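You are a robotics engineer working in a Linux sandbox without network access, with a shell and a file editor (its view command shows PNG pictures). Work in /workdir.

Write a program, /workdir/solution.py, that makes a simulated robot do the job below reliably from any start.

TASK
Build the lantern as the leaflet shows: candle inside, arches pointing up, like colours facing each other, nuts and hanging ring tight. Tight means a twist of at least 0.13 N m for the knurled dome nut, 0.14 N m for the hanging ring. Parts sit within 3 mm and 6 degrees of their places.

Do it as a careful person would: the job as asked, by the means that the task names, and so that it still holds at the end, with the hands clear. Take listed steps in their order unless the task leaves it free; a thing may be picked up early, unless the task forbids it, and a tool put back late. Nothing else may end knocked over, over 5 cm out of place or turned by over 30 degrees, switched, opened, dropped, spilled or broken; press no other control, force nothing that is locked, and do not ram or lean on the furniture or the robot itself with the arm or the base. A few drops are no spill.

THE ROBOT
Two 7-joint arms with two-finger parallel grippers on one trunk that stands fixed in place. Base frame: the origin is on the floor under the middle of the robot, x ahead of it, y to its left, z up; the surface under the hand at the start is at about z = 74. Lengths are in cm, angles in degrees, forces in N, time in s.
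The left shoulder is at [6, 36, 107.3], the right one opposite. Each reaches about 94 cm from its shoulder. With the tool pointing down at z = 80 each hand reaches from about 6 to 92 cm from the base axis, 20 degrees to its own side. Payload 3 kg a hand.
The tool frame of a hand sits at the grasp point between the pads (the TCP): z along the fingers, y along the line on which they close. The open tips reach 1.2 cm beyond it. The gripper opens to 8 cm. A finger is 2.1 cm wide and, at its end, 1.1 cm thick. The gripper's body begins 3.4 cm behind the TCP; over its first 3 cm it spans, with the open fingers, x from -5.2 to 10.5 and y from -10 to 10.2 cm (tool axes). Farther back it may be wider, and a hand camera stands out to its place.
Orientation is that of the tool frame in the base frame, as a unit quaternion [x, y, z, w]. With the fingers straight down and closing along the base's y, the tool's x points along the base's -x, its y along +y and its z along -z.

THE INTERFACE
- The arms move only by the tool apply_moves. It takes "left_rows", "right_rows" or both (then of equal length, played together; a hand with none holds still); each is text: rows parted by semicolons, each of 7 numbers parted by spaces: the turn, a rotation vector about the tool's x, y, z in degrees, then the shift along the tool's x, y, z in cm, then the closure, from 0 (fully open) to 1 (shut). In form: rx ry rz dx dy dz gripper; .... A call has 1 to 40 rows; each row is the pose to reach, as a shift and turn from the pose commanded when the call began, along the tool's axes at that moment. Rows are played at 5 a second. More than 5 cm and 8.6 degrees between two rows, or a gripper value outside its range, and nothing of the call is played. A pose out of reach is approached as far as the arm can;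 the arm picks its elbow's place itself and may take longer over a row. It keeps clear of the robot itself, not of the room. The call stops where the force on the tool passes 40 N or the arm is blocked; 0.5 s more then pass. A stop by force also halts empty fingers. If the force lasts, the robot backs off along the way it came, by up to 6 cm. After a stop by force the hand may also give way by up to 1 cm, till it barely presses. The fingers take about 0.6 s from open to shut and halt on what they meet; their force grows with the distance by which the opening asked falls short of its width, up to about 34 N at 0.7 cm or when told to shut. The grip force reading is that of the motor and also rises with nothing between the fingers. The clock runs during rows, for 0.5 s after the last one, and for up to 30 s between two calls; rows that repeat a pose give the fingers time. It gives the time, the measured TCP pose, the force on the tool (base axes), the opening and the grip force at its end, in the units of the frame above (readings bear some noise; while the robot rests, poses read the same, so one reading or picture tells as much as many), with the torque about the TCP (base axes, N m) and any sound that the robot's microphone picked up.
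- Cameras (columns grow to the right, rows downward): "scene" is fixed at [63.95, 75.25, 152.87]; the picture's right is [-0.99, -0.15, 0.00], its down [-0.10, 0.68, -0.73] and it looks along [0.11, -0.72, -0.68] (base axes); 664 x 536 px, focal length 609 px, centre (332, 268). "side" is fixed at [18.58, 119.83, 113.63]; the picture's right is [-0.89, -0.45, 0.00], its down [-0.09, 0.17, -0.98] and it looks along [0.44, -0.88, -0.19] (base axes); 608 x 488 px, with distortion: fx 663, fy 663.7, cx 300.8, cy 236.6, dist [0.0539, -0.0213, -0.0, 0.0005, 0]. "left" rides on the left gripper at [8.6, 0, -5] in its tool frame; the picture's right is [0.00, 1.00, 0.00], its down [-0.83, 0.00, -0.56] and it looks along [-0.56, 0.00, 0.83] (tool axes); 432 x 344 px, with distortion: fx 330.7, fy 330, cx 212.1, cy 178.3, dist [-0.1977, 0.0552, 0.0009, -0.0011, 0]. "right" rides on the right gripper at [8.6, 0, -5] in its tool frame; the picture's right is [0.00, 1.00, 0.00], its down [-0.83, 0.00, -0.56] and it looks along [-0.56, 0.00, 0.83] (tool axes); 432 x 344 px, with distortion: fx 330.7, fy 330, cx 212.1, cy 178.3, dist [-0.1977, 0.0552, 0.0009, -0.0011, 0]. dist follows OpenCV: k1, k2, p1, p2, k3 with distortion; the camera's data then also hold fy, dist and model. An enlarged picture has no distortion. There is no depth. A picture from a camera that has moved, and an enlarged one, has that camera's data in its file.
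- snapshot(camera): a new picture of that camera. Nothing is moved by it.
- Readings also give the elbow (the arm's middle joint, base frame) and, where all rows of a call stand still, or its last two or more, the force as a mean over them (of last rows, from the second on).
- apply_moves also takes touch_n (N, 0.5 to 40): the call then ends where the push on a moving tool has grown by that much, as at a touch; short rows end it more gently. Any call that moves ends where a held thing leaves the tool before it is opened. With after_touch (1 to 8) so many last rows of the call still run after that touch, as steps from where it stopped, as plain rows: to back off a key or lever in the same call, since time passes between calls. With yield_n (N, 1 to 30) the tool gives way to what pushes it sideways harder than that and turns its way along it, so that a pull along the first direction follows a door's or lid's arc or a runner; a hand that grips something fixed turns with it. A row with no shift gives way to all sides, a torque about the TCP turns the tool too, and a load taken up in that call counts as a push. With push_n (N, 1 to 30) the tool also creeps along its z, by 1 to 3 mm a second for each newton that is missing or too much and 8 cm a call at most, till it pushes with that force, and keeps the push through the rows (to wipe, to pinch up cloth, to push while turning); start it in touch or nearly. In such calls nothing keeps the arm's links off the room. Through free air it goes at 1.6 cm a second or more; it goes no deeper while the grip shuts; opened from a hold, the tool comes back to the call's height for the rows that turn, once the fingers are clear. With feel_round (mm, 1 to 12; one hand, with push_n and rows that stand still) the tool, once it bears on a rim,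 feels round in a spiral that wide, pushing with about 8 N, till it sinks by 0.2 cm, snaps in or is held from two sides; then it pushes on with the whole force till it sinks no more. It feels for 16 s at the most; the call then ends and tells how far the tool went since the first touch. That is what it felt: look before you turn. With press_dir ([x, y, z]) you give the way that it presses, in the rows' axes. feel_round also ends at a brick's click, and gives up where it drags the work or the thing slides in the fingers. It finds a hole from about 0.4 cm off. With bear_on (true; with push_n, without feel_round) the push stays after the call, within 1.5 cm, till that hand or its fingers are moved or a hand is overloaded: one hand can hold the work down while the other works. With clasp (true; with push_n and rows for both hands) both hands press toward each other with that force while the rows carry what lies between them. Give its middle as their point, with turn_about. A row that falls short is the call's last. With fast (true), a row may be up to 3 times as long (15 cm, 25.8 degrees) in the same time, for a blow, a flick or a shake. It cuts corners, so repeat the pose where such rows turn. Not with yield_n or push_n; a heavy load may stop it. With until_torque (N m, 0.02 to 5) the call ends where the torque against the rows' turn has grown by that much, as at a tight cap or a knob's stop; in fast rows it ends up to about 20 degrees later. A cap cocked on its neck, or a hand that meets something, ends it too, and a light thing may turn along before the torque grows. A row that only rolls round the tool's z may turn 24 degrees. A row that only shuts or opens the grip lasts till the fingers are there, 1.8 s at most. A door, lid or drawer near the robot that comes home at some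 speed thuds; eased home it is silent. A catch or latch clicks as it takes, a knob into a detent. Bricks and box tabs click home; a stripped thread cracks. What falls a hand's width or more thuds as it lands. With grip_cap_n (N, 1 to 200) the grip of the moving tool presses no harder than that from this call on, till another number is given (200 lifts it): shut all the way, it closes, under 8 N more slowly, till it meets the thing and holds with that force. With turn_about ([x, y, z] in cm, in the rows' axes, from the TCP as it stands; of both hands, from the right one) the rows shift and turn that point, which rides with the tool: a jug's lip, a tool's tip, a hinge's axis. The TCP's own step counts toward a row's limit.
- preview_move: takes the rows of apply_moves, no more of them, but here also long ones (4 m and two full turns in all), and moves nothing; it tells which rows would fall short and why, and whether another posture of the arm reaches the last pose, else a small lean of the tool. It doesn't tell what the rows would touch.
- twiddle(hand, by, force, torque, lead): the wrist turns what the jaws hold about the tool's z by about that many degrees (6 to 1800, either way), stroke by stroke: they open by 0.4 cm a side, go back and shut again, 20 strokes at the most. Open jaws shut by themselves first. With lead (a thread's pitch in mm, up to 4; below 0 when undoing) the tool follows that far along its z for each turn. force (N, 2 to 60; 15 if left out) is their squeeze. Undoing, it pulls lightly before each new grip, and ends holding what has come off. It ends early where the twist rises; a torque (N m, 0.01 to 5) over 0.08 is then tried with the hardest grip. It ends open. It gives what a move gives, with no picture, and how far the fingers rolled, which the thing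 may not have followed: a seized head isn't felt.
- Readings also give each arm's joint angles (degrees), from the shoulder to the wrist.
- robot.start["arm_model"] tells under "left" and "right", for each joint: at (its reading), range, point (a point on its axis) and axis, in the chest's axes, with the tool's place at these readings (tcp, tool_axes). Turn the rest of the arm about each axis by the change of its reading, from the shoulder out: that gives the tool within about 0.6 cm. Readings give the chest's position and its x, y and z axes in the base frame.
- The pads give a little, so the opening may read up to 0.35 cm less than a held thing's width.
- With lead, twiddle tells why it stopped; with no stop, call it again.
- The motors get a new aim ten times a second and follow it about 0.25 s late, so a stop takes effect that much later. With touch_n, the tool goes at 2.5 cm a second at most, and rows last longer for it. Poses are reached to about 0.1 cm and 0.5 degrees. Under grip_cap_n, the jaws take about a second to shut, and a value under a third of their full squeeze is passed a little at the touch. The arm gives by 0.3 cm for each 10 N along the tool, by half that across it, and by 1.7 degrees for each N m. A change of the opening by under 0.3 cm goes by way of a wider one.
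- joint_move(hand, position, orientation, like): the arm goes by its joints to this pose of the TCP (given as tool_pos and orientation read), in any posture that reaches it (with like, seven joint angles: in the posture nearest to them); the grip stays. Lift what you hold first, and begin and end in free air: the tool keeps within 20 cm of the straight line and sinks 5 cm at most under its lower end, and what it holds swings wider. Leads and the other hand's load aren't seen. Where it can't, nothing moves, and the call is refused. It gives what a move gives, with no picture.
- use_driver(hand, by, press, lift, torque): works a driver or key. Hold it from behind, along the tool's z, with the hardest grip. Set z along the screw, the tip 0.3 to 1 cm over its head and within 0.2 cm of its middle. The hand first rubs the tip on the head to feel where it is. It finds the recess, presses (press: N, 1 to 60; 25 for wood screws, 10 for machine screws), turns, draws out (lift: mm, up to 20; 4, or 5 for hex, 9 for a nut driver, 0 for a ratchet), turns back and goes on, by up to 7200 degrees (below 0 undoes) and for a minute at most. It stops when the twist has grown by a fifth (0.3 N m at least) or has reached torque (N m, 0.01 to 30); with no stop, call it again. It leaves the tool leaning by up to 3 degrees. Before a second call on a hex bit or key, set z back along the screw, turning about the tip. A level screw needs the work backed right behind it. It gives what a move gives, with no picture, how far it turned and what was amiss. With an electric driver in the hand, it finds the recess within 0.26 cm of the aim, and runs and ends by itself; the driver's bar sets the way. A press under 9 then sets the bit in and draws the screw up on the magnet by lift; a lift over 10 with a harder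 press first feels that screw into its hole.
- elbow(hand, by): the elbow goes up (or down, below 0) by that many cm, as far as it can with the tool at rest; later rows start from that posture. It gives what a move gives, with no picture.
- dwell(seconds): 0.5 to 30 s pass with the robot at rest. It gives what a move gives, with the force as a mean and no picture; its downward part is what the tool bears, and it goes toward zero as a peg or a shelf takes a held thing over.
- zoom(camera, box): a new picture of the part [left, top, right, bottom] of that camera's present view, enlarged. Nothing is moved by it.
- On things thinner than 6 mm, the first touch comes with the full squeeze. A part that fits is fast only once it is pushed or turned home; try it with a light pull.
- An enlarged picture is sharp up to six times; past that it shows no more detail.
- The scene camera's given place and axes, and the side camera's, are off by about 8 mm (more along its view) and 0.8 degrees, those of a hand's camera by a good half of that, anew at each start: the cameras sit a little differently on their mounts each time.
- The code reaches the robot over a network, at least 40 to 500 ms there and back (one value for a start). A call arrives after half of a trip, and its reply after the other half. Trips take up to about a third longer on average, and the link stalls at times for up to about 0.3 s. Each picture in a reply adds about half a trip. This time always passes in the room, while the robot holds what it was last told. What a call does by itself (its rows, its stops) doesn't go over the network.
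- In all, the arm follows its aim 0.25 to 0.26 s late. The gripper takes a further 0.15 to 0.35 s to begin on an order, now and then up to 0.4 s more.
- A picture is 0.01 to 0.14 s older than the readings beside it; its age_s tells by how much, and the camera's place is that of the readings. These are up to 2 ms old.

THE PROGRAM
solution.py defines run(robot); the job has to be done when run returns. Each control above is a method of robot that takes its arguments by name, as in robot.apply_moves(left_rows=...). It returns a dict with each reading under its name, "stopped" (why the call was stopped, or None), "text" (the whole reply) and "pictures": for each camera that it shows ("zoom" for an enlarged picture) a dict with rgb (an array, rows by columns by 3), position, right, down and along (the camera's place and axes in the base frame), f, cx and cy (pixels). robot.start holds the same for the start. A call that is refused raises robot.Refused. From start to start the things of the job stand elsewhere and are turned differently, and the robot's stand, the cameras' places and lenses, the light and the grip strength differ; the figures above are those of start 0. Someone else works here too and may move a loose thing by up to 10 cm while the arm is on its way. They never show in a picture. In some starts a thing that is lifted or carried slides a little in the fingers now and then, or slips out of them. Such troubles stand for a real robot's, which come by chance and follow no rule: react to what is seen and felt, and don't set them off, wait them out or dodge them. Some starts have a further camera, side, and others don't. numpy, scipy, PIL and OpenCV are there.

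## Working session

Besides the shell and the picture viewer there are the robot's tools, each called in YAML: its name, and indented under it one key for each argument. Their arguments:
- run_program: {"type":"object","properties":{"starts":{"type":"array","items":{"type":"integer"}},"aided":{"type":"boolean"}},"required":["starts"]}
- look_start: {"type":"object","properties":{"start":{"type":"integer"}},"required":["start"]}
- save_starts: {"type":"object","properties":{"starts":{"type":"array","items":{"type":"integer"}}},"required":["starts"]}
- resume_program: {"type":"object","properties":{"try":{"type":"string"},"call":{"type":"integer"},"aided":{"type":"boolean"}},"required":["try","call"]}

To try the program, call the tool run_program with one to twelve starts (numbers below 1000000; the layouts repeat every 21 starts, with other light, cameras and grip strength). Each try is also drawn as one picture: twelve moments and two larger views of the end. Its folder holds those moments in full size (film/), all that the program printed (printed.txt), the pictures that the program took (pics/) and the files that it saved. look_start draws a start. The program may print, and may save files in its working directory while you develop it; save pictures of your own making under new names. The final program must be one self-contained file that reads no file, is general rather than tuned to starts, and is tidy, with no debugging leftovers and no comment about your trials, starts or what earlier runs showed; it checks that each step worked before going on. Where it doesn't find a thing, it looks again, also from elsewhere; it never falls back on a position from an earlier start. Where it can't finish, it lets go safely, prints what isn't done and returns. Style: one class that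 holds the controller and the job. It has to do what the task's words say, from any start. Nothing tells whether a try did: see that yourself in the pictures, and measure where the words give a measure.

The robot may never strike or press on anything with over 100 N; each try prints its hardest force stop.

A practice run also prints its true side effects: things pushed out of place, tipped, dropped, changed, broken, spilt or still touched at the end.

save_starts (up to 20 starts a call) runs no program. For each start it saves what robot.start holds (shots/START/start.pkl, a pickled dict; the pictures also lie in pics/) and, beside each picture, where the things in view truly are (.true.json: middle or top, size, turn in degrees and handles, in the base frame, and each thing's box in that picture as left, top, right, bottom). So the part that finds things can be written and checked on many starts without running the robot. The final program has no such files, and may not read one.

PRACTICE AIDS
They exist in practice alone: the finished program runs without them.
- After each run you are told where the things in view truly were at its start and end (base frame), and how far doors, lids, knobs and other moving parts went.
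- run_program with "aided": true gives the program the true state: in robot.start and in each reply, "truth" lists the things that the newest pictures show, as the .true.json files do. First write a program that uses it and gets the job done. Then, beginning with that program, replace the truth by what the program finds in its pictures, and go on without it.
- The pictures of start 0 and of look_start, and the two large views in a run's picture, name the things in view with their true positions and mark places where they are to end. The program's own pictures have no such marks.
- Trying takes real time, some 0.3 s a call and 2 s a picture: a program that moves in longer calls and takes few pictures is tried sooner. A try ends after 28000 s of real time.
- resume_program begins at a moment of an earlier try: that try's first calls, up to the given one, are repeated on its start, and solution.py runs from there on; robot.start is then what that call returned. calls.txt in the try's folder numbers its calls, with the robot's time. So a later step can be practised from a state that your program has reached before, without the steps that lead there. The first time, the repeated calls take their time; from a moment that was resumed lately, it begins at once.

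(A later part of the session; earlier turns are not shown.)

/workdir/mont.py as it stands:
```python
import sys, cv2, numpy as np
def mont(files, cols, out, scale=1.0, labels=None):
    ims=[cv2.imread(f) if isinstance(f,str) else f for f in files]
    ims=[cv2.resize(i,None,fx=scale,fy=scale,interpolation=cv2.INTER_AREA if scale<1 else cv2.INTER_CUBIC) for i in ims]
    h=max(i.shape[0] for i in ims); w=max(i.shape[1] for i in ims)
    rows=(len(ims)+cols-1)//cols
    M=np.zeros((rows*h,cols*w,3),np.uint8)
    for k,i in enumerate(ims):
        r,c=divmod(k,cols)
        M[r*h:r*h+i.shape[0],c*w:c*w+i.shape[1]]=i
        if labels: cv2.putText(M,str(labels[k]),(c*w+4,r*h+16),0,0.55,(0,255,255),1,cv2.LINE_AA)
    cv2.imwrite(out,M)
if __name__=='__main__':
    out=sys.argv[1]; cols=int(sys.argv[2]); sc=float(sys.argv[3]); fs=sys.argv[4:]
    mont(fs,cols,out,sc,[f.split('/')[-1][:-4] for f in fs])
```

```bash
cd /workdir; python3 - <<'EOF'
import json,glob,pickle
names=set()
for s in range(23):
    T={}
    for f in glob.glob(f'shots/{s}/pics/*.true.json'):
        for t in json.load(open(f))['things']:
            T[(t['name'],tuple(t['centre']))]=t; names.add(t['name'])
    try: d=pickle.load(open(f'shots/{s}/start.pkl','rb'))
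    except: continue
    print('==',s, d['left_tool_pos'], d['right_tool_pos'], d['left_orientation'],d['right_orientation'], len(d['pictures']), d['pictures']['left']['f'],d['pictures']['right']['f'], d['pictures']['left']['rgb'].shape, d['pictures']['scene']['position'])
    o=''
    for k,t in sorted(T.items()):
        o+=' %s(%.0f,%.0f,%s)'%({'candle':'C','candle cup':'U','green glazed panel':'g','red glazed panel':'r','grooved pillar':'p','knurled dome nut':'n','lantern base':'B','lantern roof':'R'}.get(t['name'],t['name']),t['centre'][0],t['centre'][1],int(t['yaw']) if 'nut' not in t['name'] and 'candle' not in t['name'] else '')
    print(o, set(t['foot_top_z'][0] for t in T.values()))
print(names)
EOF
```

```text
== 0 [59.72, 18.2, 103.51] [61.49, -27.97, 103.91] [0.0, 1.0, 0.0, 0.0] [0.0, 1.0, 0.0, 0.0] 4 330.7 330.7 (344, 432, 3) [ 63.95  75.25 152.87]
 C(81,9,) U(64,14,) g(77,25,-24) g(79,29,-24) p(78,-29,-92) p(78,-24,-92) p(78,-19,-92) p(79,-14,-92) n(61,-13,) n(64,-22,) n(65,-10,) n(72,-25,) B(70,2,-77) R(64,-33,-90) r(80,33,-24) r(82,38,-24) {74.0, 75.4, 74.8}
== 1 [47.75, 25.48, 101.47] [60.57, -31.04, 107.66] [0.0, 1.0, 0.0, 0.0] [0.0, 1.0, 0.0, 0.0] 4 330.7 330.7 (344, 432, 3) [ 63.05  77.09 152.97]
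 C(63,3,) U(64,16,) g(74,26,-20) g(76,30,-20) p(81,-14,-59) p(84,-18,-59) p(86,-22,-59) p(89,-27,-59) n(57,-8,) n(59,-14,) n(64,-10,) n(65,-5,) B(77,2,-65) R(67,-29,-89) r(77,35,-20) r(79,39,-20) {74.0, 75.4, 74.8}
== 2 [53.33, 20.02, 108.76] [54.76, -20.54, 106.78] [0.0, 1.0, 0.0, 0.0] [0.0, 1.0, 0.0, 0.0] 4 330.7 330.7 (344, 432, 3) [ 66.44  75.34 141.39]
 C(75,17,) U(68,14,) g(73,29,33) g(76,25,33) p(84,-20,-65) p(86,-25,-65) p(88,-30,-65) p(90,-34,-65) n(59,-11,) n(61,-19,) n(61,-5,) n(64,-14,) B(70,-1,-102) R(66,-29,-76) r(68,38,33) r(71,33,33) {74.0, 75.4, 74.8}
== 3 [47.76, 70.43, 101.09] [47.48, -27.22, 98.68] [0.0, 1.0, 0.0, 0.0] [0.0, 1.0, 0.0, 0.0] 4 330.7 330.7 (344, 432, 3) [ 29.24  78.21 164.91]
 C(83,11,) U(60,2,) g(83,25,6) g(83,20,6) p(80,-33,-125) p(83,-29,-125) p(86,-24,-125) p(89,-20,-125) n(57,-16,) n(69,-21,) n(75,-12,) n(81,-8,) B(73,2,-88) R(63,-33,-105) r(82,34,6) r(82,30,6) {74.0, 75.4, 74.8}
== 4 [55.45, 17.57, 106.8] [48.84, -24.52, 99.49] [0.0, 1.0, 0.0, 0.0] [0.0, 1.0, 0.0, 0.0] 4 330.7 330.7 (344, 432, 3) [107.6  -27.79 168.37]
 C(75,13,) U(59,10,) g(77,26,10) g(78,22,10) p(81,-28,-103) p(82,-22,-103) p(83,-17,-103) p(84,-12,-103) n(59,-7,) n(67,-10,) n(72,-12,) n(73,-22,) B(74,2,-79) R(64,-31,-89) r(75,36,10) r(76,31,10) {74.0, 75.4, 74.8}
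== 5 [59.84, 17.89, 101.28] [55.16, -20.78, 106.59] [0.0, 1.0, 0.0, 0.0] [0.0, 1.0, 0.0, 0.0] 4 330.7 330.7 (344, 432, 3) [103.91 -39.93 172.79]
 C(84,11,) U(59,11,) g(67,27,-26) g(69,31,-26) p(85,-26,-90) p(85,-21,-90) p(85,-16,-90) p(85,-11,-90) n(62,-8,) n(64,-21,) n(72,-12,) n(76,-12,) B(73,1,-74) R(70,-33,-58) r(71,35,-26) r(73,40,-26) {74.0, 75.4, 74.8}
== 6 [61.8, 20.92, 106.23] [48.92, -25.58, 108.42] [0.0, 1.0, 0.0, 0.0] [0.0, 1.0, 0.0, 0.0] 4 330.7 330.7 (344, 432, 3) [ 42.89 -17.47 181.47]
 C(77,14,) U(59,8,) g(81,26,-9) g(82,30,-9) p(79,-19,-87) p(79,-24,-87) p(79,-29,-87) p(80,-34,-87) n(61,-13,) n(62,-1,) n(63,-7,) n(68,-14,) B(75,-3,-91) R(65,-29,-93) r(82,35,-9) r(83,40,-9) {74.0, 75.4, 74.8}
== 7 [61.99, 21.75, 103.54] [63.23, -23.35, 109.16] [0.0, 1.0, 0.0, 0.0] [0.0, 1.0, 0.0, 0.0] 4 330.7 330.7 (344, 432, 3) [ 20.15  63.05 136.9 ]
 C(60,12,) U(66,18,) g(75,28,2) g(75,24,2) p(84,-15,-78) p(85,-20,-78) p(86,-26,-78) p(87,-31,-78) n(63,-20,) n(63,-0,) n(72,-21,) n(77,-11,) B(74,-1,-107) R(67,-34,-81) r(75,38,2) r(75,33,2) {74.0, 75.4, 74.8}
== 8 [58.59, 30.57, 103.55] [59.61, -31.09, 103.57] [0.0, 1.0, 0.0, 0.0] [0.0, 1.0, 0.0, 0.0] 4 330.7 330.7 (344, 432, 3) [ 98.38 -50.64 160.03]
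 C(66,6,) U(62,15,) g(81,26,-14) g(82,30,-14) p(81,-20,-78) p(82,-25,-78) p(83,-30,-78) p(84,-35,-78) n(58,-11,) n(62,-9,) n(69,-11,) n(74,-17,) B(77,2,-109) R(66,-33,-102) r(84,35,-14) r(85,40,-14) {74.0, 75.4, 74.8}
== 9 [61.93, 25.75, 103.92] [47.2, -27.83, 99.62] [0.0, 1.0, 0.0, 0.0] [0.0, 1.0, 0.0, 0.0] 4 330.7 330.7 (344, 432, 3) [ 61.44 -68.1  160.83]
 C(69,13,) U(60,10,) g(78,26,9) g(78,22,9) p(82,-35,-119) p(84,-30,-119) p(87,-26,-119) p(89,-21,-119) n(60,-13,) n(66,-23,) n(67,-14,) n(76,-14,) B(73,1,-123) R(67,-33,-77) r(76,36,9) r(77,31,9) {74.0, 75.4, 74.8}
== 10 [48.56, 19.55, 108.98] [55.06, -23.33, 105.87] [0.0, 1.0, 0.0, 0.0] [0.0, 1.0, 0.0, 0.0] 4 330.7 330.7 (344, 432, 3) [ 67.01 -64.64 159.18]
 C(82,7,) U(60,10,) g(67,25,-28) g(69,29,-28) p(81,-17,-76) p(82,-22,-76) p(83,-27,-76) p(85,-32,-76) n(57,-14,) n(59,-10,) n(65,-15,) n(70,-11,) B(71,-2,-96) R(69,-34,-86) r(72,34,-28) r(74,38,-28) {74.0, 75.4, 74.8}
== 11 [55.25, 25.47, 108.97] [55.22, -28.94, 108.85] [0.0, 1.0, 0.0, 0.0] [0.0, 1.0, 0.0, 0.0] 4 330.7 330.7 (344, 432, 3) [ 61.    79.39 146.19]
 C(79,9,) U(63,18,) g(74,23,-7) g(75,28,-7) p(83,-4,-89) p(83,-14,-89) p(83,-9,-89) p(83,-19,-89) n(59,-9,) n(64,-13,) n(72,-13,) n(77,-16,) B(72,-3,-99) R(70,-33,-81) r(76,33,-7) r(76,38,-7) {74.0, 75.4, 74.8}
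== 12 [48.62, 26.14, 105.29] [50.22, -26.7, 106.9] [0.0, 1.0, 0.0, 0.0] [0.0, 1.0, 0.0, 0.0] 4 330.7 330.7 (344, 432, 3) [ 70.21 -68.25 151.01]
 C(76,14,) U(62,15,) g(76,22,-35) g(79,26,-35) p(80,-17,-70) p(82,-22,-70) p(84,-26,-70) p(85,-31,-70) n(58,-3,) n(59,-8,) n(62,-12,) n(73,-15,) B(76,-0,-58) R(64,-30,-105) r(82,30,-35) r(84,34,-35) {74.0, 75.4, 74.8}
== 13 [60.95, 20.27, 105.97] [55.05, -22.72, 101.48] [0.0, 1.0, 0.0, 0.0] [0.0, 1.0, 0.0, 0.0] 4 330.7 330.7 (344, 432, 3) [ 17.93  60.1  147.52]
 C(81,1,) U(67,18,) g(83,30,25) g(85,25,25) p(83,-20,-85) p(83,-25,-85) p(84,-30,-85) p(84,-35,-85) n(60,-14,) n(65,-11,) n(72,-18,) n(76,-10,) B(70,0,-81) R(68,-30,-110) r(79,38,25) r(81,34,25) {74.0, 75.4, 74.8}
== 14 [59.85, 27.49, 108.43] [47.27, -24.11, 99.73] [0.0, 1.0, 0.0, 0.0] [0.0, 1.0, 0.0, 0.0] 4 330.7 330.7 (344, 432, 3) [109.13 -44.64 159.26]
 C(62,3,) U(61,9,) g(67,22,-20) g(68,26,-20) p(84,-26,-95) p(85,-21,-95) p(85,-15,-95) p(86,-10,-95) n(61,-17,) n(62,-9,) n(78,-15,) n(81,-1,) B(72,-2,-87) R(66,-31,-115) r(70,31,-20) r(72,35,-20) {74.0, 75.4, 74.8}
== 15 [62.86, 23.58, 108.19] [58.61, -23.05, 99.23] [0.0, 1.0, 0.0, 0.0] [0.0, 1.0, 0.0, 0.0] 4 330.7 330.7 (344, 432, 3) [ 79.12  82.3  138.08]
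 C(69,14,) U(62,2,) g(70,24,-18) g(72,29,-18) p(82,-14,-86) p(83,-20,-86) p(83,-25,-86) p(84,-30,-86) n(58,-7,) n(65,-12,) n(72,-15,) n(76,-13,) B(75,2,-64) R(65,-32,-91) r(73,34,-18) r(75,38,-18) {74.0, 75.4, 74.8}
== 16 [63.68, 28.07, 109.01] [53.41, -23.02, 109.45] [0.0, 1.0, 0.0, 0.0] [0.0, 1.0, 0.0, 0.0] 4 330.7 330.7 (344, 432, 3) [ 81.62 -62.31 155.54]
 C(73,12,) U(62,1,) g(80,30,39) g(83,26,39) p(83,-20,-84) p(83,-25,-84) p(84,-30,-84) p(84,-35,-84) n(58,-10,) n(62,-14,) n(64,-9,) n(76,-23,) B(75,0,-118) R(64,-29,-103) r(74,37,39) r(77,33,39) {74.0, 75.4, 74.8}
== 17 [53.19, 18.19, 99.63] [48.66, -22.46, 109.46] [0.0, 1.0, 0.0, 0.0] [0.0, 1.0, 0.0, 0.0] 4 330.7 330.7 (344, 432, 3) [ 97.81 -70.83 139.28]
 C(86,2,) U(61,4,) g(80,27,34) g(83,23,34) p(80,-22,-81) p(81,-27,-81) p(82,-32,-81) p(82,-37,-81) n(58,-12,) n(60,-5,) n(62,-13,) n(68,-12,) B(72,-0,-100) R(66,-30,-64) r(75,35,34) r(78,31,34) {74.0, 75.4, 74.8}
== 18 [56.91, 22.39, 104.47] [55.83, -24.44, 105.61] [0.0, 1.0, 0.0, 0.0] [0.0, 1.0, 0.0, 0.0] 4 330.7 330.7 (344, 432, 3) [111.12 -58.95 144.85]
 C(60,1,) U(59,9,) g(63,20,0) g(63,25,0) p(82,-21,-55) p(85,-25,-55) p(88,-29,-55) p(91,-34,-55) n(62,-9,) n(67,-10,) n(73,-12,) n(74,-16,) B(77,-2,-91) R(69,-32,-105) r(63,30,0) r(63,34,0) {74.0, 75.4, 74.8}
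== 19 [48.4, 23.55, 109.14] [46.78, -24.19, 99.76] [0.0, 1.0, 0.0, 0.0] [0.0, 1.0, 0.0, 0.0] 4 330.7 330.7 (344, 432, 3) [ 40.28 -62.69 156.4 ]
 C(84,13,) U(62,14,) g(84,28,0) g(84,23,0) p(80,-27,-105) p(81,-22,-105) p(83,-17,-105) p(84,-12,-105) n(62,0,) n(62,-7,) n(70,-22,) n(72,-13,) B(75,3,-84) R(67,-34,-109) r(84,33,0) r(84,38,0) {74.0, 75.4, 74.8}
== 20 [58.16, 23.93, 102.08] [59.32, -30.49, 108.04] [0.0, 1.0, 0.0, 0.0] [0.0, 1.0, 0.0, 0.0] 4 330.7 330.7 (344, 432, 3) [ 88.54 -67.14 149.81]
 C(76,14,) U(60,14,) g(62,23,-16) g(64,28,-16) p(82,-28,-124) p(84,-24,-124) p(87,-19,-124) p(90,-15,-124) n(59,-13,) n(62,-2,) n(73,-9,) n(74,-18,) B(72,4,-96) R(66,-29,-89) r(65,33,-16) r(66,37,-16) {74.0, 75.4, 74.8}
== 21 [53.08, 18.63, 101.98] [48.53, -20.82, 100.13] [0.0, 1.0, 0.0, 0.0] [0.0, 1.0, 0.0, 0.0] 4 330.7 330.7 (344, 432, 3) [ 58.05  70.02 158.2 ]
 C(81,9,) U(64,14,) g(77,25,-24) g(79,29,-24) p(78,-29,-92) p(78,-24,-92) p(78,-19,-92) p(79,-14,-92) n(61,-13,) n(64,-22,) n(65,-10,) n(72,-25,) B(70,2,-77) R(64,-33,-90) r(80,33,-24) r(82,38,-24) {74.0, 75.4, 74.8}
== 22 [57.11, 25.13, 98.94] [55.14, -22.13, 99.77] [0.0, 1.0, 0.0, 0.0] [0.0, 1.0, 0.0, 0.0] 4 330.7 330.7 (344, 432, 3) [ 78.19  85.26 140.61]
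 C(63,3,) U(64,16,) g(74,26,-20) g(76,30,-20) p(81,-14,-59) p(84,-18,-59) p(86,-22,-59) p(89,-27,-59) n(57,-8,) n(59,-14,) n(64,-10,) n(65,-5,) B(77,2,-65) R(67,-29,-89) r(77,35,-20) r(79,39,-20) {74.0, 75.4, 74.8}
{'candle cup', 'lantern base', 'green glazed panel', 'knurled dome nut', 'red glazed panel', 'grooved pillar', 'lantern roof', 'candle'}
```

```bash
cd /workdir; cat > lib0.py <<'EOF'
import numpy as np, cv2, json, pickle
from scipy.spatial.transform import Rotation as Rot
DOWN=np.array([[-1.,0,0],[0,1,0],[0,0,-1]])
def Rz(a): return Rot.from_euler('z',a,degrees=True).as_matrix()
def Ry(a): return Rot.from_euler('y',a,degrees=True).as_matrix()
def Rx(a): return Rot.from_euler('x',a,degrees=True).as_matrix()
class B:
    def __init__(s,robot):
        s.r=robot; s.o=dict(robot.start); s.g={'left':0.,'right':0.}
    def upd(s,o):
        s.o.update(o); return o
    def pose(s,h):
        return np.array(s.o[h+'_tool_pos'],float), Rot.from_quat(s.o[h+'_orientation']).as_matrix()
    def go(s,h,p,R=None,g=None,step=4.0,ang=8.0,hold=0,**kw):
        p0,R0=s.pose(h)
        if R is None: R=R0
        if g is not None: s.g[h]=g
        d=R0.T@(np.array(p,float)-p0); rv=Rot.from_matrix(R0.T@R).as_rotvec(degrees=True)
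        n=int(max(1,np.ceil(np.linalg.norm(d)/step),np.ceil(np.linalg.norm(rv)/ang)))
        rows=[list(rv*k/n)+list(d*k/n)+[s.g[h]] for k in range(1,n+1)]
        rows+= [rows[-1]]*hold
        t='; '.join(' '.join('%.4f'%v for v in r) for r in rows)
        return s.upd(s.r.apply_moves(**{h+'_rows':t},**kw))
    def save(s,name,pic):
        cv2.imwrite(name+'.png',pic['rgb'][:,:,::-1])
        json.dump({k:(np.asarray(v).tolist() if not isinstance(v,str) else v) for k,v in pic.items() if k!='rgb'},open(name+'.json','w'))
    def snap(s,c,name):
        o=s.r.snapshot(camera=c); s.save(name,o['pictures'][c]); return o['pictures'][c]
    def zoom(s,c,box,name):
        o=s.r.zoom(camera=c,box=[int(b) for b in box]); s.save(name,o['pictures']['zoom']); return o['pictures']['zoom']
def proj(pic,P):
    P=np.atleast_2d(np.array(P,float))-np.array(pic['position'])
    x=P@np.array(pic['right']);y=P@np.array(pic['down']);z=P@np.array(pic['along'])
    x=x/z;y=y/z
    if 'dist' in pic:
        k1,k2,p1,p2,k3=pic['dist']; r2=x*x+y*y; k=1+k1*r2+k2*r2*r2+k3*r2**3
        x,y=x*k+2*p1*x*y+p2*(r2+2*x*x), y*k+p1*(r2+2*y*y)+2*p2*x*y
    return np.stack([pic['f']*x+pic['cx'],pic.get('fy',pic['f'])*y+pic['cy']],1)
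EOF
cat lib0.py > solution.py; cat >> solution.py <<'EOF'
def run(robot):
    b=B(robot)
    print(json.dumps(robot.start.get('truth'))[:6000])
    b.zoom('side',[0,140,220,350],'z_leaf')
    b.zoom('side',[0,170,110,260],'z_leaf1')
    b.zoom('side',[90,170,200,260],'z_leaf2')
    def look(h,target,dist,yaw,pitch,name,boxes=(140,)):
        R=Rz(yaw)@Ry(-pitch)@DOWN
        cam=R@np.array([8.6,0,-5]); al=R@np.array([-0.56,0,0.83])
        p=np.array(target)-al*dist-cam
        o=b.go(h,p,R,hold=1)
        print(name,p,o['text'],list(o['pictures']))
        pic=b.snap(h,name)
        u,v=proj(pic,target)[0]
        for w in boxes:
            z=b.zoom(h,[u-w/2,v-w*0.4,u+w/2,v+w*0.4],name+'_z%d'%w)
            print({k:(v if k!='rgb' else v.shape) for k,v in z.items()})
    look('left',[100,22,88],42,10,25,'leaf',(300,))
    b.zoom('left',[40,60,220,200],'leafa'); b.zoom('left',[200,60,380,200],'leafb')
    b.zoom('left',[40,160,220,300],'leafc'); b.zoom('left',[200,160,380,300],'leafd')
    look('left',[70.5,2.1,80],30,-20,0,'base',(240,100))
    look('left',[79,2,76],30,-20,0,'ring',(100,))
    look('left',[63.9,14.1,75],28,0,0,'cup',(80,))
    look('left',[81.4,9,77],28,0,0,'candle',(80,))
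    look('left',[78.6,29,80],30,30,0,'panel',(240,120))
    b.go('left',[55,30,105],DOWN)
    look('right',[78.5,-18.9,81],28,0,0,'pillar',(200,80))
    look('right',[78.5,-18.9,86],20,0,-30,'pillartop',(200,72))
    look('right',[64.1,-33.3,76],26,0,0,'roof',(200,80))
    look('right',[65.4,-10.2,75],22,0,0,'nut',(72,))
EOF
```

```text
(no output)
```

run_program:
  starts: [0]
  aided: true

```text
start 0: the program ran to its end; ended at 37 s after 43 calls; force stops 0; side effects: none; picture: runs/003_start0/film.png
truly, at the start (base frame, cm): lantern base middle [70.5, 2.1, 80.6], turned -77.0 degrees; grooved pillar middle [78.7, -13.7, 80.6], turned -92.0 degrees; grooved pillar middle [78.5, -18.9, 80.6], turned -92.0 degrees; grooved pillar middle [78.3, -24.1, 80.6], turned -92.0 degrees; grooved pillar middle [78.2, -29.3, 80.6], turned -92.0 degrees; red glazed panel middle [82.4, 37.8, 80.0], turned -24.0 degrees; green glazed panel middle [78.6, 29.0, 80.0], turned -24.0 degrees; red glazed panel middle [80.5, 33.4, 80.0], turned -24.0 degrees; green glazed panel middle [76.7, 24.6, 80.0], turned -24.0 degrees; candle cup middle [63.9, 14.1, 75.0], turned -67.0 degrees; candle middle [81.4, 9.0, 76.5], turned -107.0 degrees; lantern roof middle [64.1, -33.3, 76.5], turned -90.0 degrees; knurled dome nut middle [61.0, -12.8, 75.0], turned -84.0 degrees; knurled dome nut middle [71.8, -24.6, 75.0], turned -87.0 degrees; knurled dome nut middle [65.4, -10.2, 75.0], turned -55.0 degrees; knurled dome nut middle [64.2, -21.6, 75.0], turned -118.0 degrees
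truly, at the end (base frame, cm): lantern base middle [70.5, 2.1, 80.6], turned -77.0 degrees; grooved pillar middle [78.7, -13.7, 80.6], turned -92.0 degrees; grooved pillar middle [78.5, -18.9, 80.6], turned -92.0 degrees; grooved pillar middle [78.3, -24.1, 80.6], turned -92.0 degrees; grooved pillar middle [78.2, -29.3, 80.6], turned -92.0 degrees; red glazed panel middle [82.4, 37.8, 80.0], turned -24.0 degrees; green glazed panel middle [78.6, 29.0, 80.0], turned -24.0 degrees; red glazed panel middle [80.5, 33.4, 80.0], turned -24.0 degrees; green glazed panel middle [76.7, 24.6, 80.0], turned -24.0 degrees; candle cup middle [63.9, 14.1, 75.0], turned -67.0 degrees; candle middle [81.4, 9.0, 76.5], turned -107.0 degrees; lantern roof middle [64.1, -33.3, 76.5], turned -90.0 degrees; knurled dome nut middle [61.0, -12.8, 75.0], turned -84.0 degrees; knurled dome nut middle [71.8, -24.6, 75.0], turned -87.0 degrees; knurled dome nut middle [65.4, -10.2, 75.0], turned -55.0 degrees; knurled dome nut middle [64.2, -21.6, 75.0], turned -118.0 degrees
, 'along': array([ 0.3037,  0.0031, -0.9527]), 'f': 1935.7, 'cx': 210.2, 'cy': 7.8, 'age_s': 0.044, 'rgb': (343, 432, 3)}
roof [ 58.14 -33.3   92.58] time_s: 32.0
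left_tool_pos: [54.92, 30.09, 104.88]
left_orientation: [0.001, 1.0, 0.0, -0.002]
left_ft_force: [0.1, 0.1, -0.2]
left_wrist_torque: [-0.01, -0.04, 0.02]
left_width: 7.99
left_finger_force: 0.0
left_joint angles: [5.2, -7.8, 1.7, 131.0, 0.3, 57.0, 6.5]
left_elbow: [10.03, 35.48, 140.09]
right_tool_pos: [58.25, -33.06, 92.63]
right_orientation: [0.0, 1.0, -0.002, 0.002]
right_ft_force: [-0.5, 0.1, -0.2]
right_wrist_torque: [-0.03, 0.0, 0.01]
right_width: 8.02
right_finger_force: 0.0
right_joint angles: [0.6, 7.9, 2.6, 132.3, -0.9, 39.7, 3.9]
right_elbow: [18.64, -35.5, 137.64]
right joints allow a turn about the tool's z of: [110.0, -210.0]
chest position: [0.0, 0.0, 107.3]
chest axes: [[1.0, -0.0002, 0.0], [0.0002, 1.0, -0.0001], [0.0, 0.0001, 1.0]] []
{'position': array([ 49.61, -33.01,  97.52]), 'right': array([-9.0e-04,  1.0e+00, -3.5e-03]), 'down': array([0.8261, 0.0027, 0.5635]), 'along': array([ 0.5635, -0.0023, -0.8261]), 'f': 686.1, 'cx': 222.6, 'cy': 176.7, 'age_s': 0.05, 'rgb': (343, 432, 3)}
{'position': array([ 49.61, -33.01,  97.52]), 'right': array([-8.0e-04,  1.0e+00, -3.4e-03]), 'down': array([0.8261, 0.0026, 0.5635]), 'along': array([ 0.5635, -0.0023, -0.8261]), 'f': 1760.8, 'cx': 232.4, 'cy': 183.8, 'age_s': 0.023, 'rgb': (343, 432, 3)}
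nut [ 61.68 -10.2   88.26] time_s: 35.7
left_tool_pos: [54.9, 30.08, 104.89]
left_orientation: [0.001, 1.0, -0.001, -0.002]
left_ft_force: [0.1, -0.2, -0.1]
left_wrist_torque: [0.04, 0.04, 0.0]
left_width: 7.99
left_finger_force: 0.0
left_joint angles: [5.2, -7.8, 1.7, 131.0, 0.4, 57.0, 6.5]
left_elbow: [9.82, 35.38, 139.7]
right_tool_pos: [61.72, -10.21, 88.23]
right_orientation: [0.002, 1.0, 0.001, -0.001]
right_ft_force: [-0.4, 1.3, -0.2]
right_wrist_torque: [0.02, 0.02, 0.01]
right_width: 8.02
right_finger_force: 0.0
right_joint angles: [16.5, 25.7, 8.6, 113.1, -5.4, 41.6, 28.5]
right_elbow: [25.78, -29.1, 132.16]
right joints allow a turn about the tool's z of: [130.0, -270.0]
chest position: [0.0, 0.0, 107.3]
chest axes: [[1.0, 0.0001, 0.0], [-0.0001, 1.0, 0.0], [0.0, 0.0, 1.0]] []
{'position': array([ 53.08, -10.2 ,  93.15]), 'right': array([0.0024, 1.    , 0.0025]), 'down': array([ 0.8282, -0.0034,  0.5603]), 'along': array([ 5.603e-01,  8.000e-04, -8.283e-01]), 'f': 1945.4, 'cx': 222.5, 'cy': 173.4, 'age_s': 0.046, 'rgb': (343, 432, 3)}
```

```bash
cd /workdir; ls -R runs/003_start0 | head -100; head -c 5000 runs/003_start0/printed.txt; cat runs/003_start0/calls.txt | cut -c1-200 | head -20
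```

```text
runs/003_start0:
base.json
base.png
base_z100.json
base_z100.png
base_z240.json
base_z240.png
calls.txt
candle.json
candle.png
candle_z80.json
candle_z80.png
cup.json
cup.png
cup_z80.json
cup_z80.png
film
film.png
leaf.json
leaf.png
leaf_z300.json
leaf_z300.png
leafa.json
leafa.png
leafb.json
leafb.png
leafc.json
leafc.png
leafd.json
leafd.png
nut.json
nut.png
nut_z72.json
nut_z72.png
panel.json
panel.png
panel_z120.json
panel_z120.png
panel_z240.json
panel_z240.png
pics
pillar.json
pillar.png
pillar_z200.json
pillar_z200.png
pillar_z80.json
pillar_z80.png
pillartop.json
pillartop.png
pillartop_z200.json
pillartop_z200.png
pillartop_z72.json
pillartop_z72.png
printed.txt
ring.json
ring.png
ring_z100.json
ring_z100.png
roof.json
roof.png
roof_z200.json
roof_z200.png
roof_z80.json
roof_z80.png
solution.py
z_leaf.json
z_leaf.png
z_leaf1.json
z_leaf1.png
z_leaf2.json
z_leaf2.png

runs/003_start0/film:
00_0s.png
01_5s.png
02_5s.png
03_11s.png
04_17s.png
05_17s.png
06_23s.png
07_23s.png
08_29s.png
09_36s.png
10_36s.png
11_37s.png

runs/003_start0/pics:
000_left.json
000_left.png
000_right.json
000_right.png
000_scene.json
000_scene.png
000_side.json
000_side.png
001_zoom.json
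001_zoom.png
002_zoom.json
002_zoom.png
003_zoom.json
[{"name": "lantern base", "centre": [70.5, 2.1, 80.6], "size": [11.6, 11.6, 13.3], "yaw": -77.0, "tilt": 0, "foot_top_z": [74.0, 87.3]}, {"name": "grooved pillar", "centre": [78.7, -13.7, 80.6], "size": [1.8, 1.8, 10.5], "yaw": -92.0, "tilt": 0, "foot_top_z": [75.4, 85.9]}, {"name": "grooved pillar", "centre": [78.5, -18.9, 80.6], "size": [1.8, 1.8, 10.5], "yaw": -92.0, "tilt": 0, "foot_top_z": [75.4, 85.9]}, {"name": "grooved pillar", "centre": [78.3, -24.1, 80.6], "size": [1.8, 1.8, 10.5], "yaw": -92.0, "tilt": 0, "foot_top_z": [75.4, 85.9]}, {"name": "grooved pillar", "centre": [78.2, -29.3, 80.6], "size": [1.8, 1.8, 10.5], "yaw": -92.0, "tilt": 0, "foot_top_z": [75.4, 85.9]}, {"name": "red glazed panel", "centre": [82.4, 37.8, 80.0], "size": [7.3, 0.3, 10.4], "yaw": -24.0, "tilt": 0, "foot_top_z": [74.8, 85.2]}, {"name": "green glazed panel", "centre": [78.6, 29.0, 80.0], "size": [7.3, 0.3, 10.4], "yaw": -24.0, "tilt": 0, "foot_top_z": [74.8, 85.2]}, {"name": "red glazed panel", "centre": [80.5, 33.4, 80.0], "size": [7.3, 0.3, 10.4], "yaw": -24.0, "tilt": 0, "foot_top_z": [74.8, 85.2]}, {"name": "green glazed panel", "centre": [76.7, 24.6, 80.0], "size": [7.3, 0.3, 10.4], "yaw": -24.0, "tilt": 0, "foot_top_z": [74.8, 85.2]}, {"name": "candle cup", "centre": [63.9, 14.1, 75.0], "size": [4.2, 4.2, 2.1], "yaw": -67.0, "tilt": 0, "foot_top_z": [74.0, 76.1]}, {"name": "candle", "centre": [81.4, 9.0, 76.5], "size": [2.7, 2.7, 5.0], "yaw": -107.0, "tilt": 0, "foot_top_z": [74.0, 79.0]}, {"name": "lantern roof", "centre": [64.1, -33.3, 76.5], "size": [11.2, 11.2, 5.0], "yaw": -90.0, "tilt": 0, "foot_top_z": [74.0, 79.0]}, {"name": "knurled dome nut", "centre": [61.0, -12.8, 75.0], "size": [1.8, 1.8, 2.0], "yaw": -84.0, "tilt":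 0, "foot_top_z": [74.0, 76.0]}, {"name": "knurled dome nut", "centre": [71.8, -24.6, 75.0], "size": [1.8, 1.8, 2.0], "yaw": -87.0, "tilt": 0, "foot_top_z": [74.0, 76.0]}, {"name": "knurled dome nut", "centre": [65.4, -10.2, 75.0], "size": [1.8, 1.8, 2.0], "yaw": -55.0, "tilt": 0, "foot_top_z": [74.0, 76.0]}, {"name": "knurled dome nut", "centre": [64.2, -21.6, 75.0], "size": [1.8, 1.8, 2.0], "yaw": -118.0, "tilt": 0, "foot_top_z": [74.0, 76.0]}]
leaf [ 74.25565455  17.4605773  108.75688606] time_s: 3.3
left_tool_pos: [74.31, 17.34, 108.78]
left_orientation: [-0.086, 0.973, 0.019, 0.213]
left_ft_force: [-0.4, 0.7, -0.1]
left_wrist_torque: [-0.02, 0.0, -0.01]
left_width: 7.99
left_finger_force: 0.1
left_joint angles: [14.8, 17.0, 2.4, 100.5, -17.7, 41.5, 38.2]
left_elbow: [22.55, 31.2, 135.01]
right_tool_pos: [61.5, -27.96, 103.91]
right_orientation: [0.0, 1.0, 0.0, 0.0]
right_ft_force: [0.1, -0.4, -0.4]
right_wrist_torque: [-0.02, 0.01, -0.02]
right_width: 8.02
right_finger_force: 0.1
right_joint angles: [4.8, 4.0, 3.5, 118.4, -0.3, 57.5, 8.4]
right_elbow: [16.2, -34.69, 138.13]
left joints allow a turn about the tool's z of: [260.0, -80.0]
chest position: [0.0, 0.01, 107.3]
chest axes: [[1.0, -0.0001, 0.0], [0.0001, 1.0, -0.0001], [0.0, 0.0001, 1.0]] []
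{'position': array([ 64.49,  15.65, 109.79]), 'right': array([-1.753e-01,  9.845e-01, -3.000e-04]), 'down': array([0.5078, 0.0907, 0.8567]), 'along': array([ 0.8435,  0.15  , -0.5158]), 'f': 438.8, 'cx': 215.6, 'cy': 173.7, 'age_s': 0.049, 'rgb': (343, 432, 3)}
base [62.79452051  4.90456518 99.9       ] time_s: 8.0
left_tool_pos: [62.81, 4.97, 99.89]
left_orientation: [0.176, 0.984, 0.001, 0.001]
left_ft_force: [-0.4, 0.6, 0.4]
left_wrist_torque: [-0.01, -0.02, 0.0]
left_width: 7.99
left_finger_force: 0.0
left_joint angles: [16.3, 21.4, 13.9, 101.0, -6.1, 58.3, 12.3]
left_elbow: [23.64, 28.84, 133.77]
right_tool_pos: [61.49, -28.0, 103.9]
right_orientation: [0.0, 1.0, 0.0, 0.0]
right_ft_force: [0.0, 0.9, 0.7]
right_wrist_torque: [0.03, 0.0, -0.01]
right_width: 8.02
right_finger_force: 0.1
right_joint angles: [4.8, 4.0, 3.5, 118.5, -0.3, 57.5, 8.4]
right_elbow: [16.24, -34.77, 138.25]
left joints allow a turn about the tool's z of: [250.0, -110.0]
chest position: [0.0, 0.0, 107.3]
chest axes: [[1.0, -0.0001, 0.0], [0.0001, 1.0, 0.0], [0.0, 0.0, 1.0]] []
{'position': array([ 54.77,   8.02, 104.93]), 'right': array([0.3426, 0.9395, 0.0017]), 'down': array([ 0.7763, -0.284 ,  0.5628]), 'along': array([ 0.5292, -0.1916, -0.8265]), 'f': 563.7, 'cx': 221.5, 'cy': 174.0, 'age_s': 0.029, 'rgb': (343, 432, 3)}
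{'position': array([ 54.76,   8.01, 104.93]), 'right': array([0.3427, 0.9395, 0.0018]), 'down': array([ 0.7762, -0.2841,  0.5629]), 'along': array([ 0.5293, -0.1915, -0.8265]), 'f': 1405.3, 'cx': 229.3, 'cy': 177.2, 'age_s': 0.02, 'rgb': (343, 432, 3)}
ring [71.29452051  4.80456518 95.9       ] time_s: 11.1
left_tool_pos: [71.25, 4.96, 95.95]
left_orientation: [0.175, 0.985, 0.001, 0.001]
left_ft_force: [0.6, 0.6, 0.1]
left_wrist_torque: [0.0, -0.03, -0.04]
left_width: 7.99
left_finger_force: 0.2
left_joint angles: [16.7, 37.8, 11.7, 80.8, -8.2, 62.2, 9.7]
left_elbow: [29.92, 27.13, 127.06]
right_tool_pos: [61.49, -27.97, 103.91]
right_orienta1 0.2 s zoom
2 0.7 s zoom
3 1.3 s zoom
4 3.3 s apply_moves
5 3.7 s snapshot
6 4.1 s zoom
7 4.6 s zoom
8 5.1 s zoom
9 5.5 s zoom
10 5.9 s zoom
11 8.0 s apply_moves
12 8.3 s snapshot
13 8.8 s zoom
14 9.2 s zoom
15 11.1 s apply_moves
16 11.4 s snapshot
17 11.8 s zoom
18 14.0 s apply_moves
19 14.3 s snapshot
20 14.7 s zoom
```

```bash
cd /workdir; R=runs/003_start0; python3 mont.py v/a.png 2 2.0 $R/leafa.png $R/leafb.png $R/leafc.png $R/leafd.png;  python3 mont.py v/b.png 4 1.1 $R/base_z240.png $R/base_z100.png $R/ring_z100.png $R/cup_z80.png $R/candle_z80.png $R/panel_z240.png $R/panel_z120.png $R/pillar_z200.png $R/pillar_z80.png $R/pillartop_z200.png $R/pillartop_z72.png $R/roof_z200.png $R/roof_z80.png $R/nut_z72.png $R/leaf.png $R/z_leaf.png
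```

```text
(no output)
```

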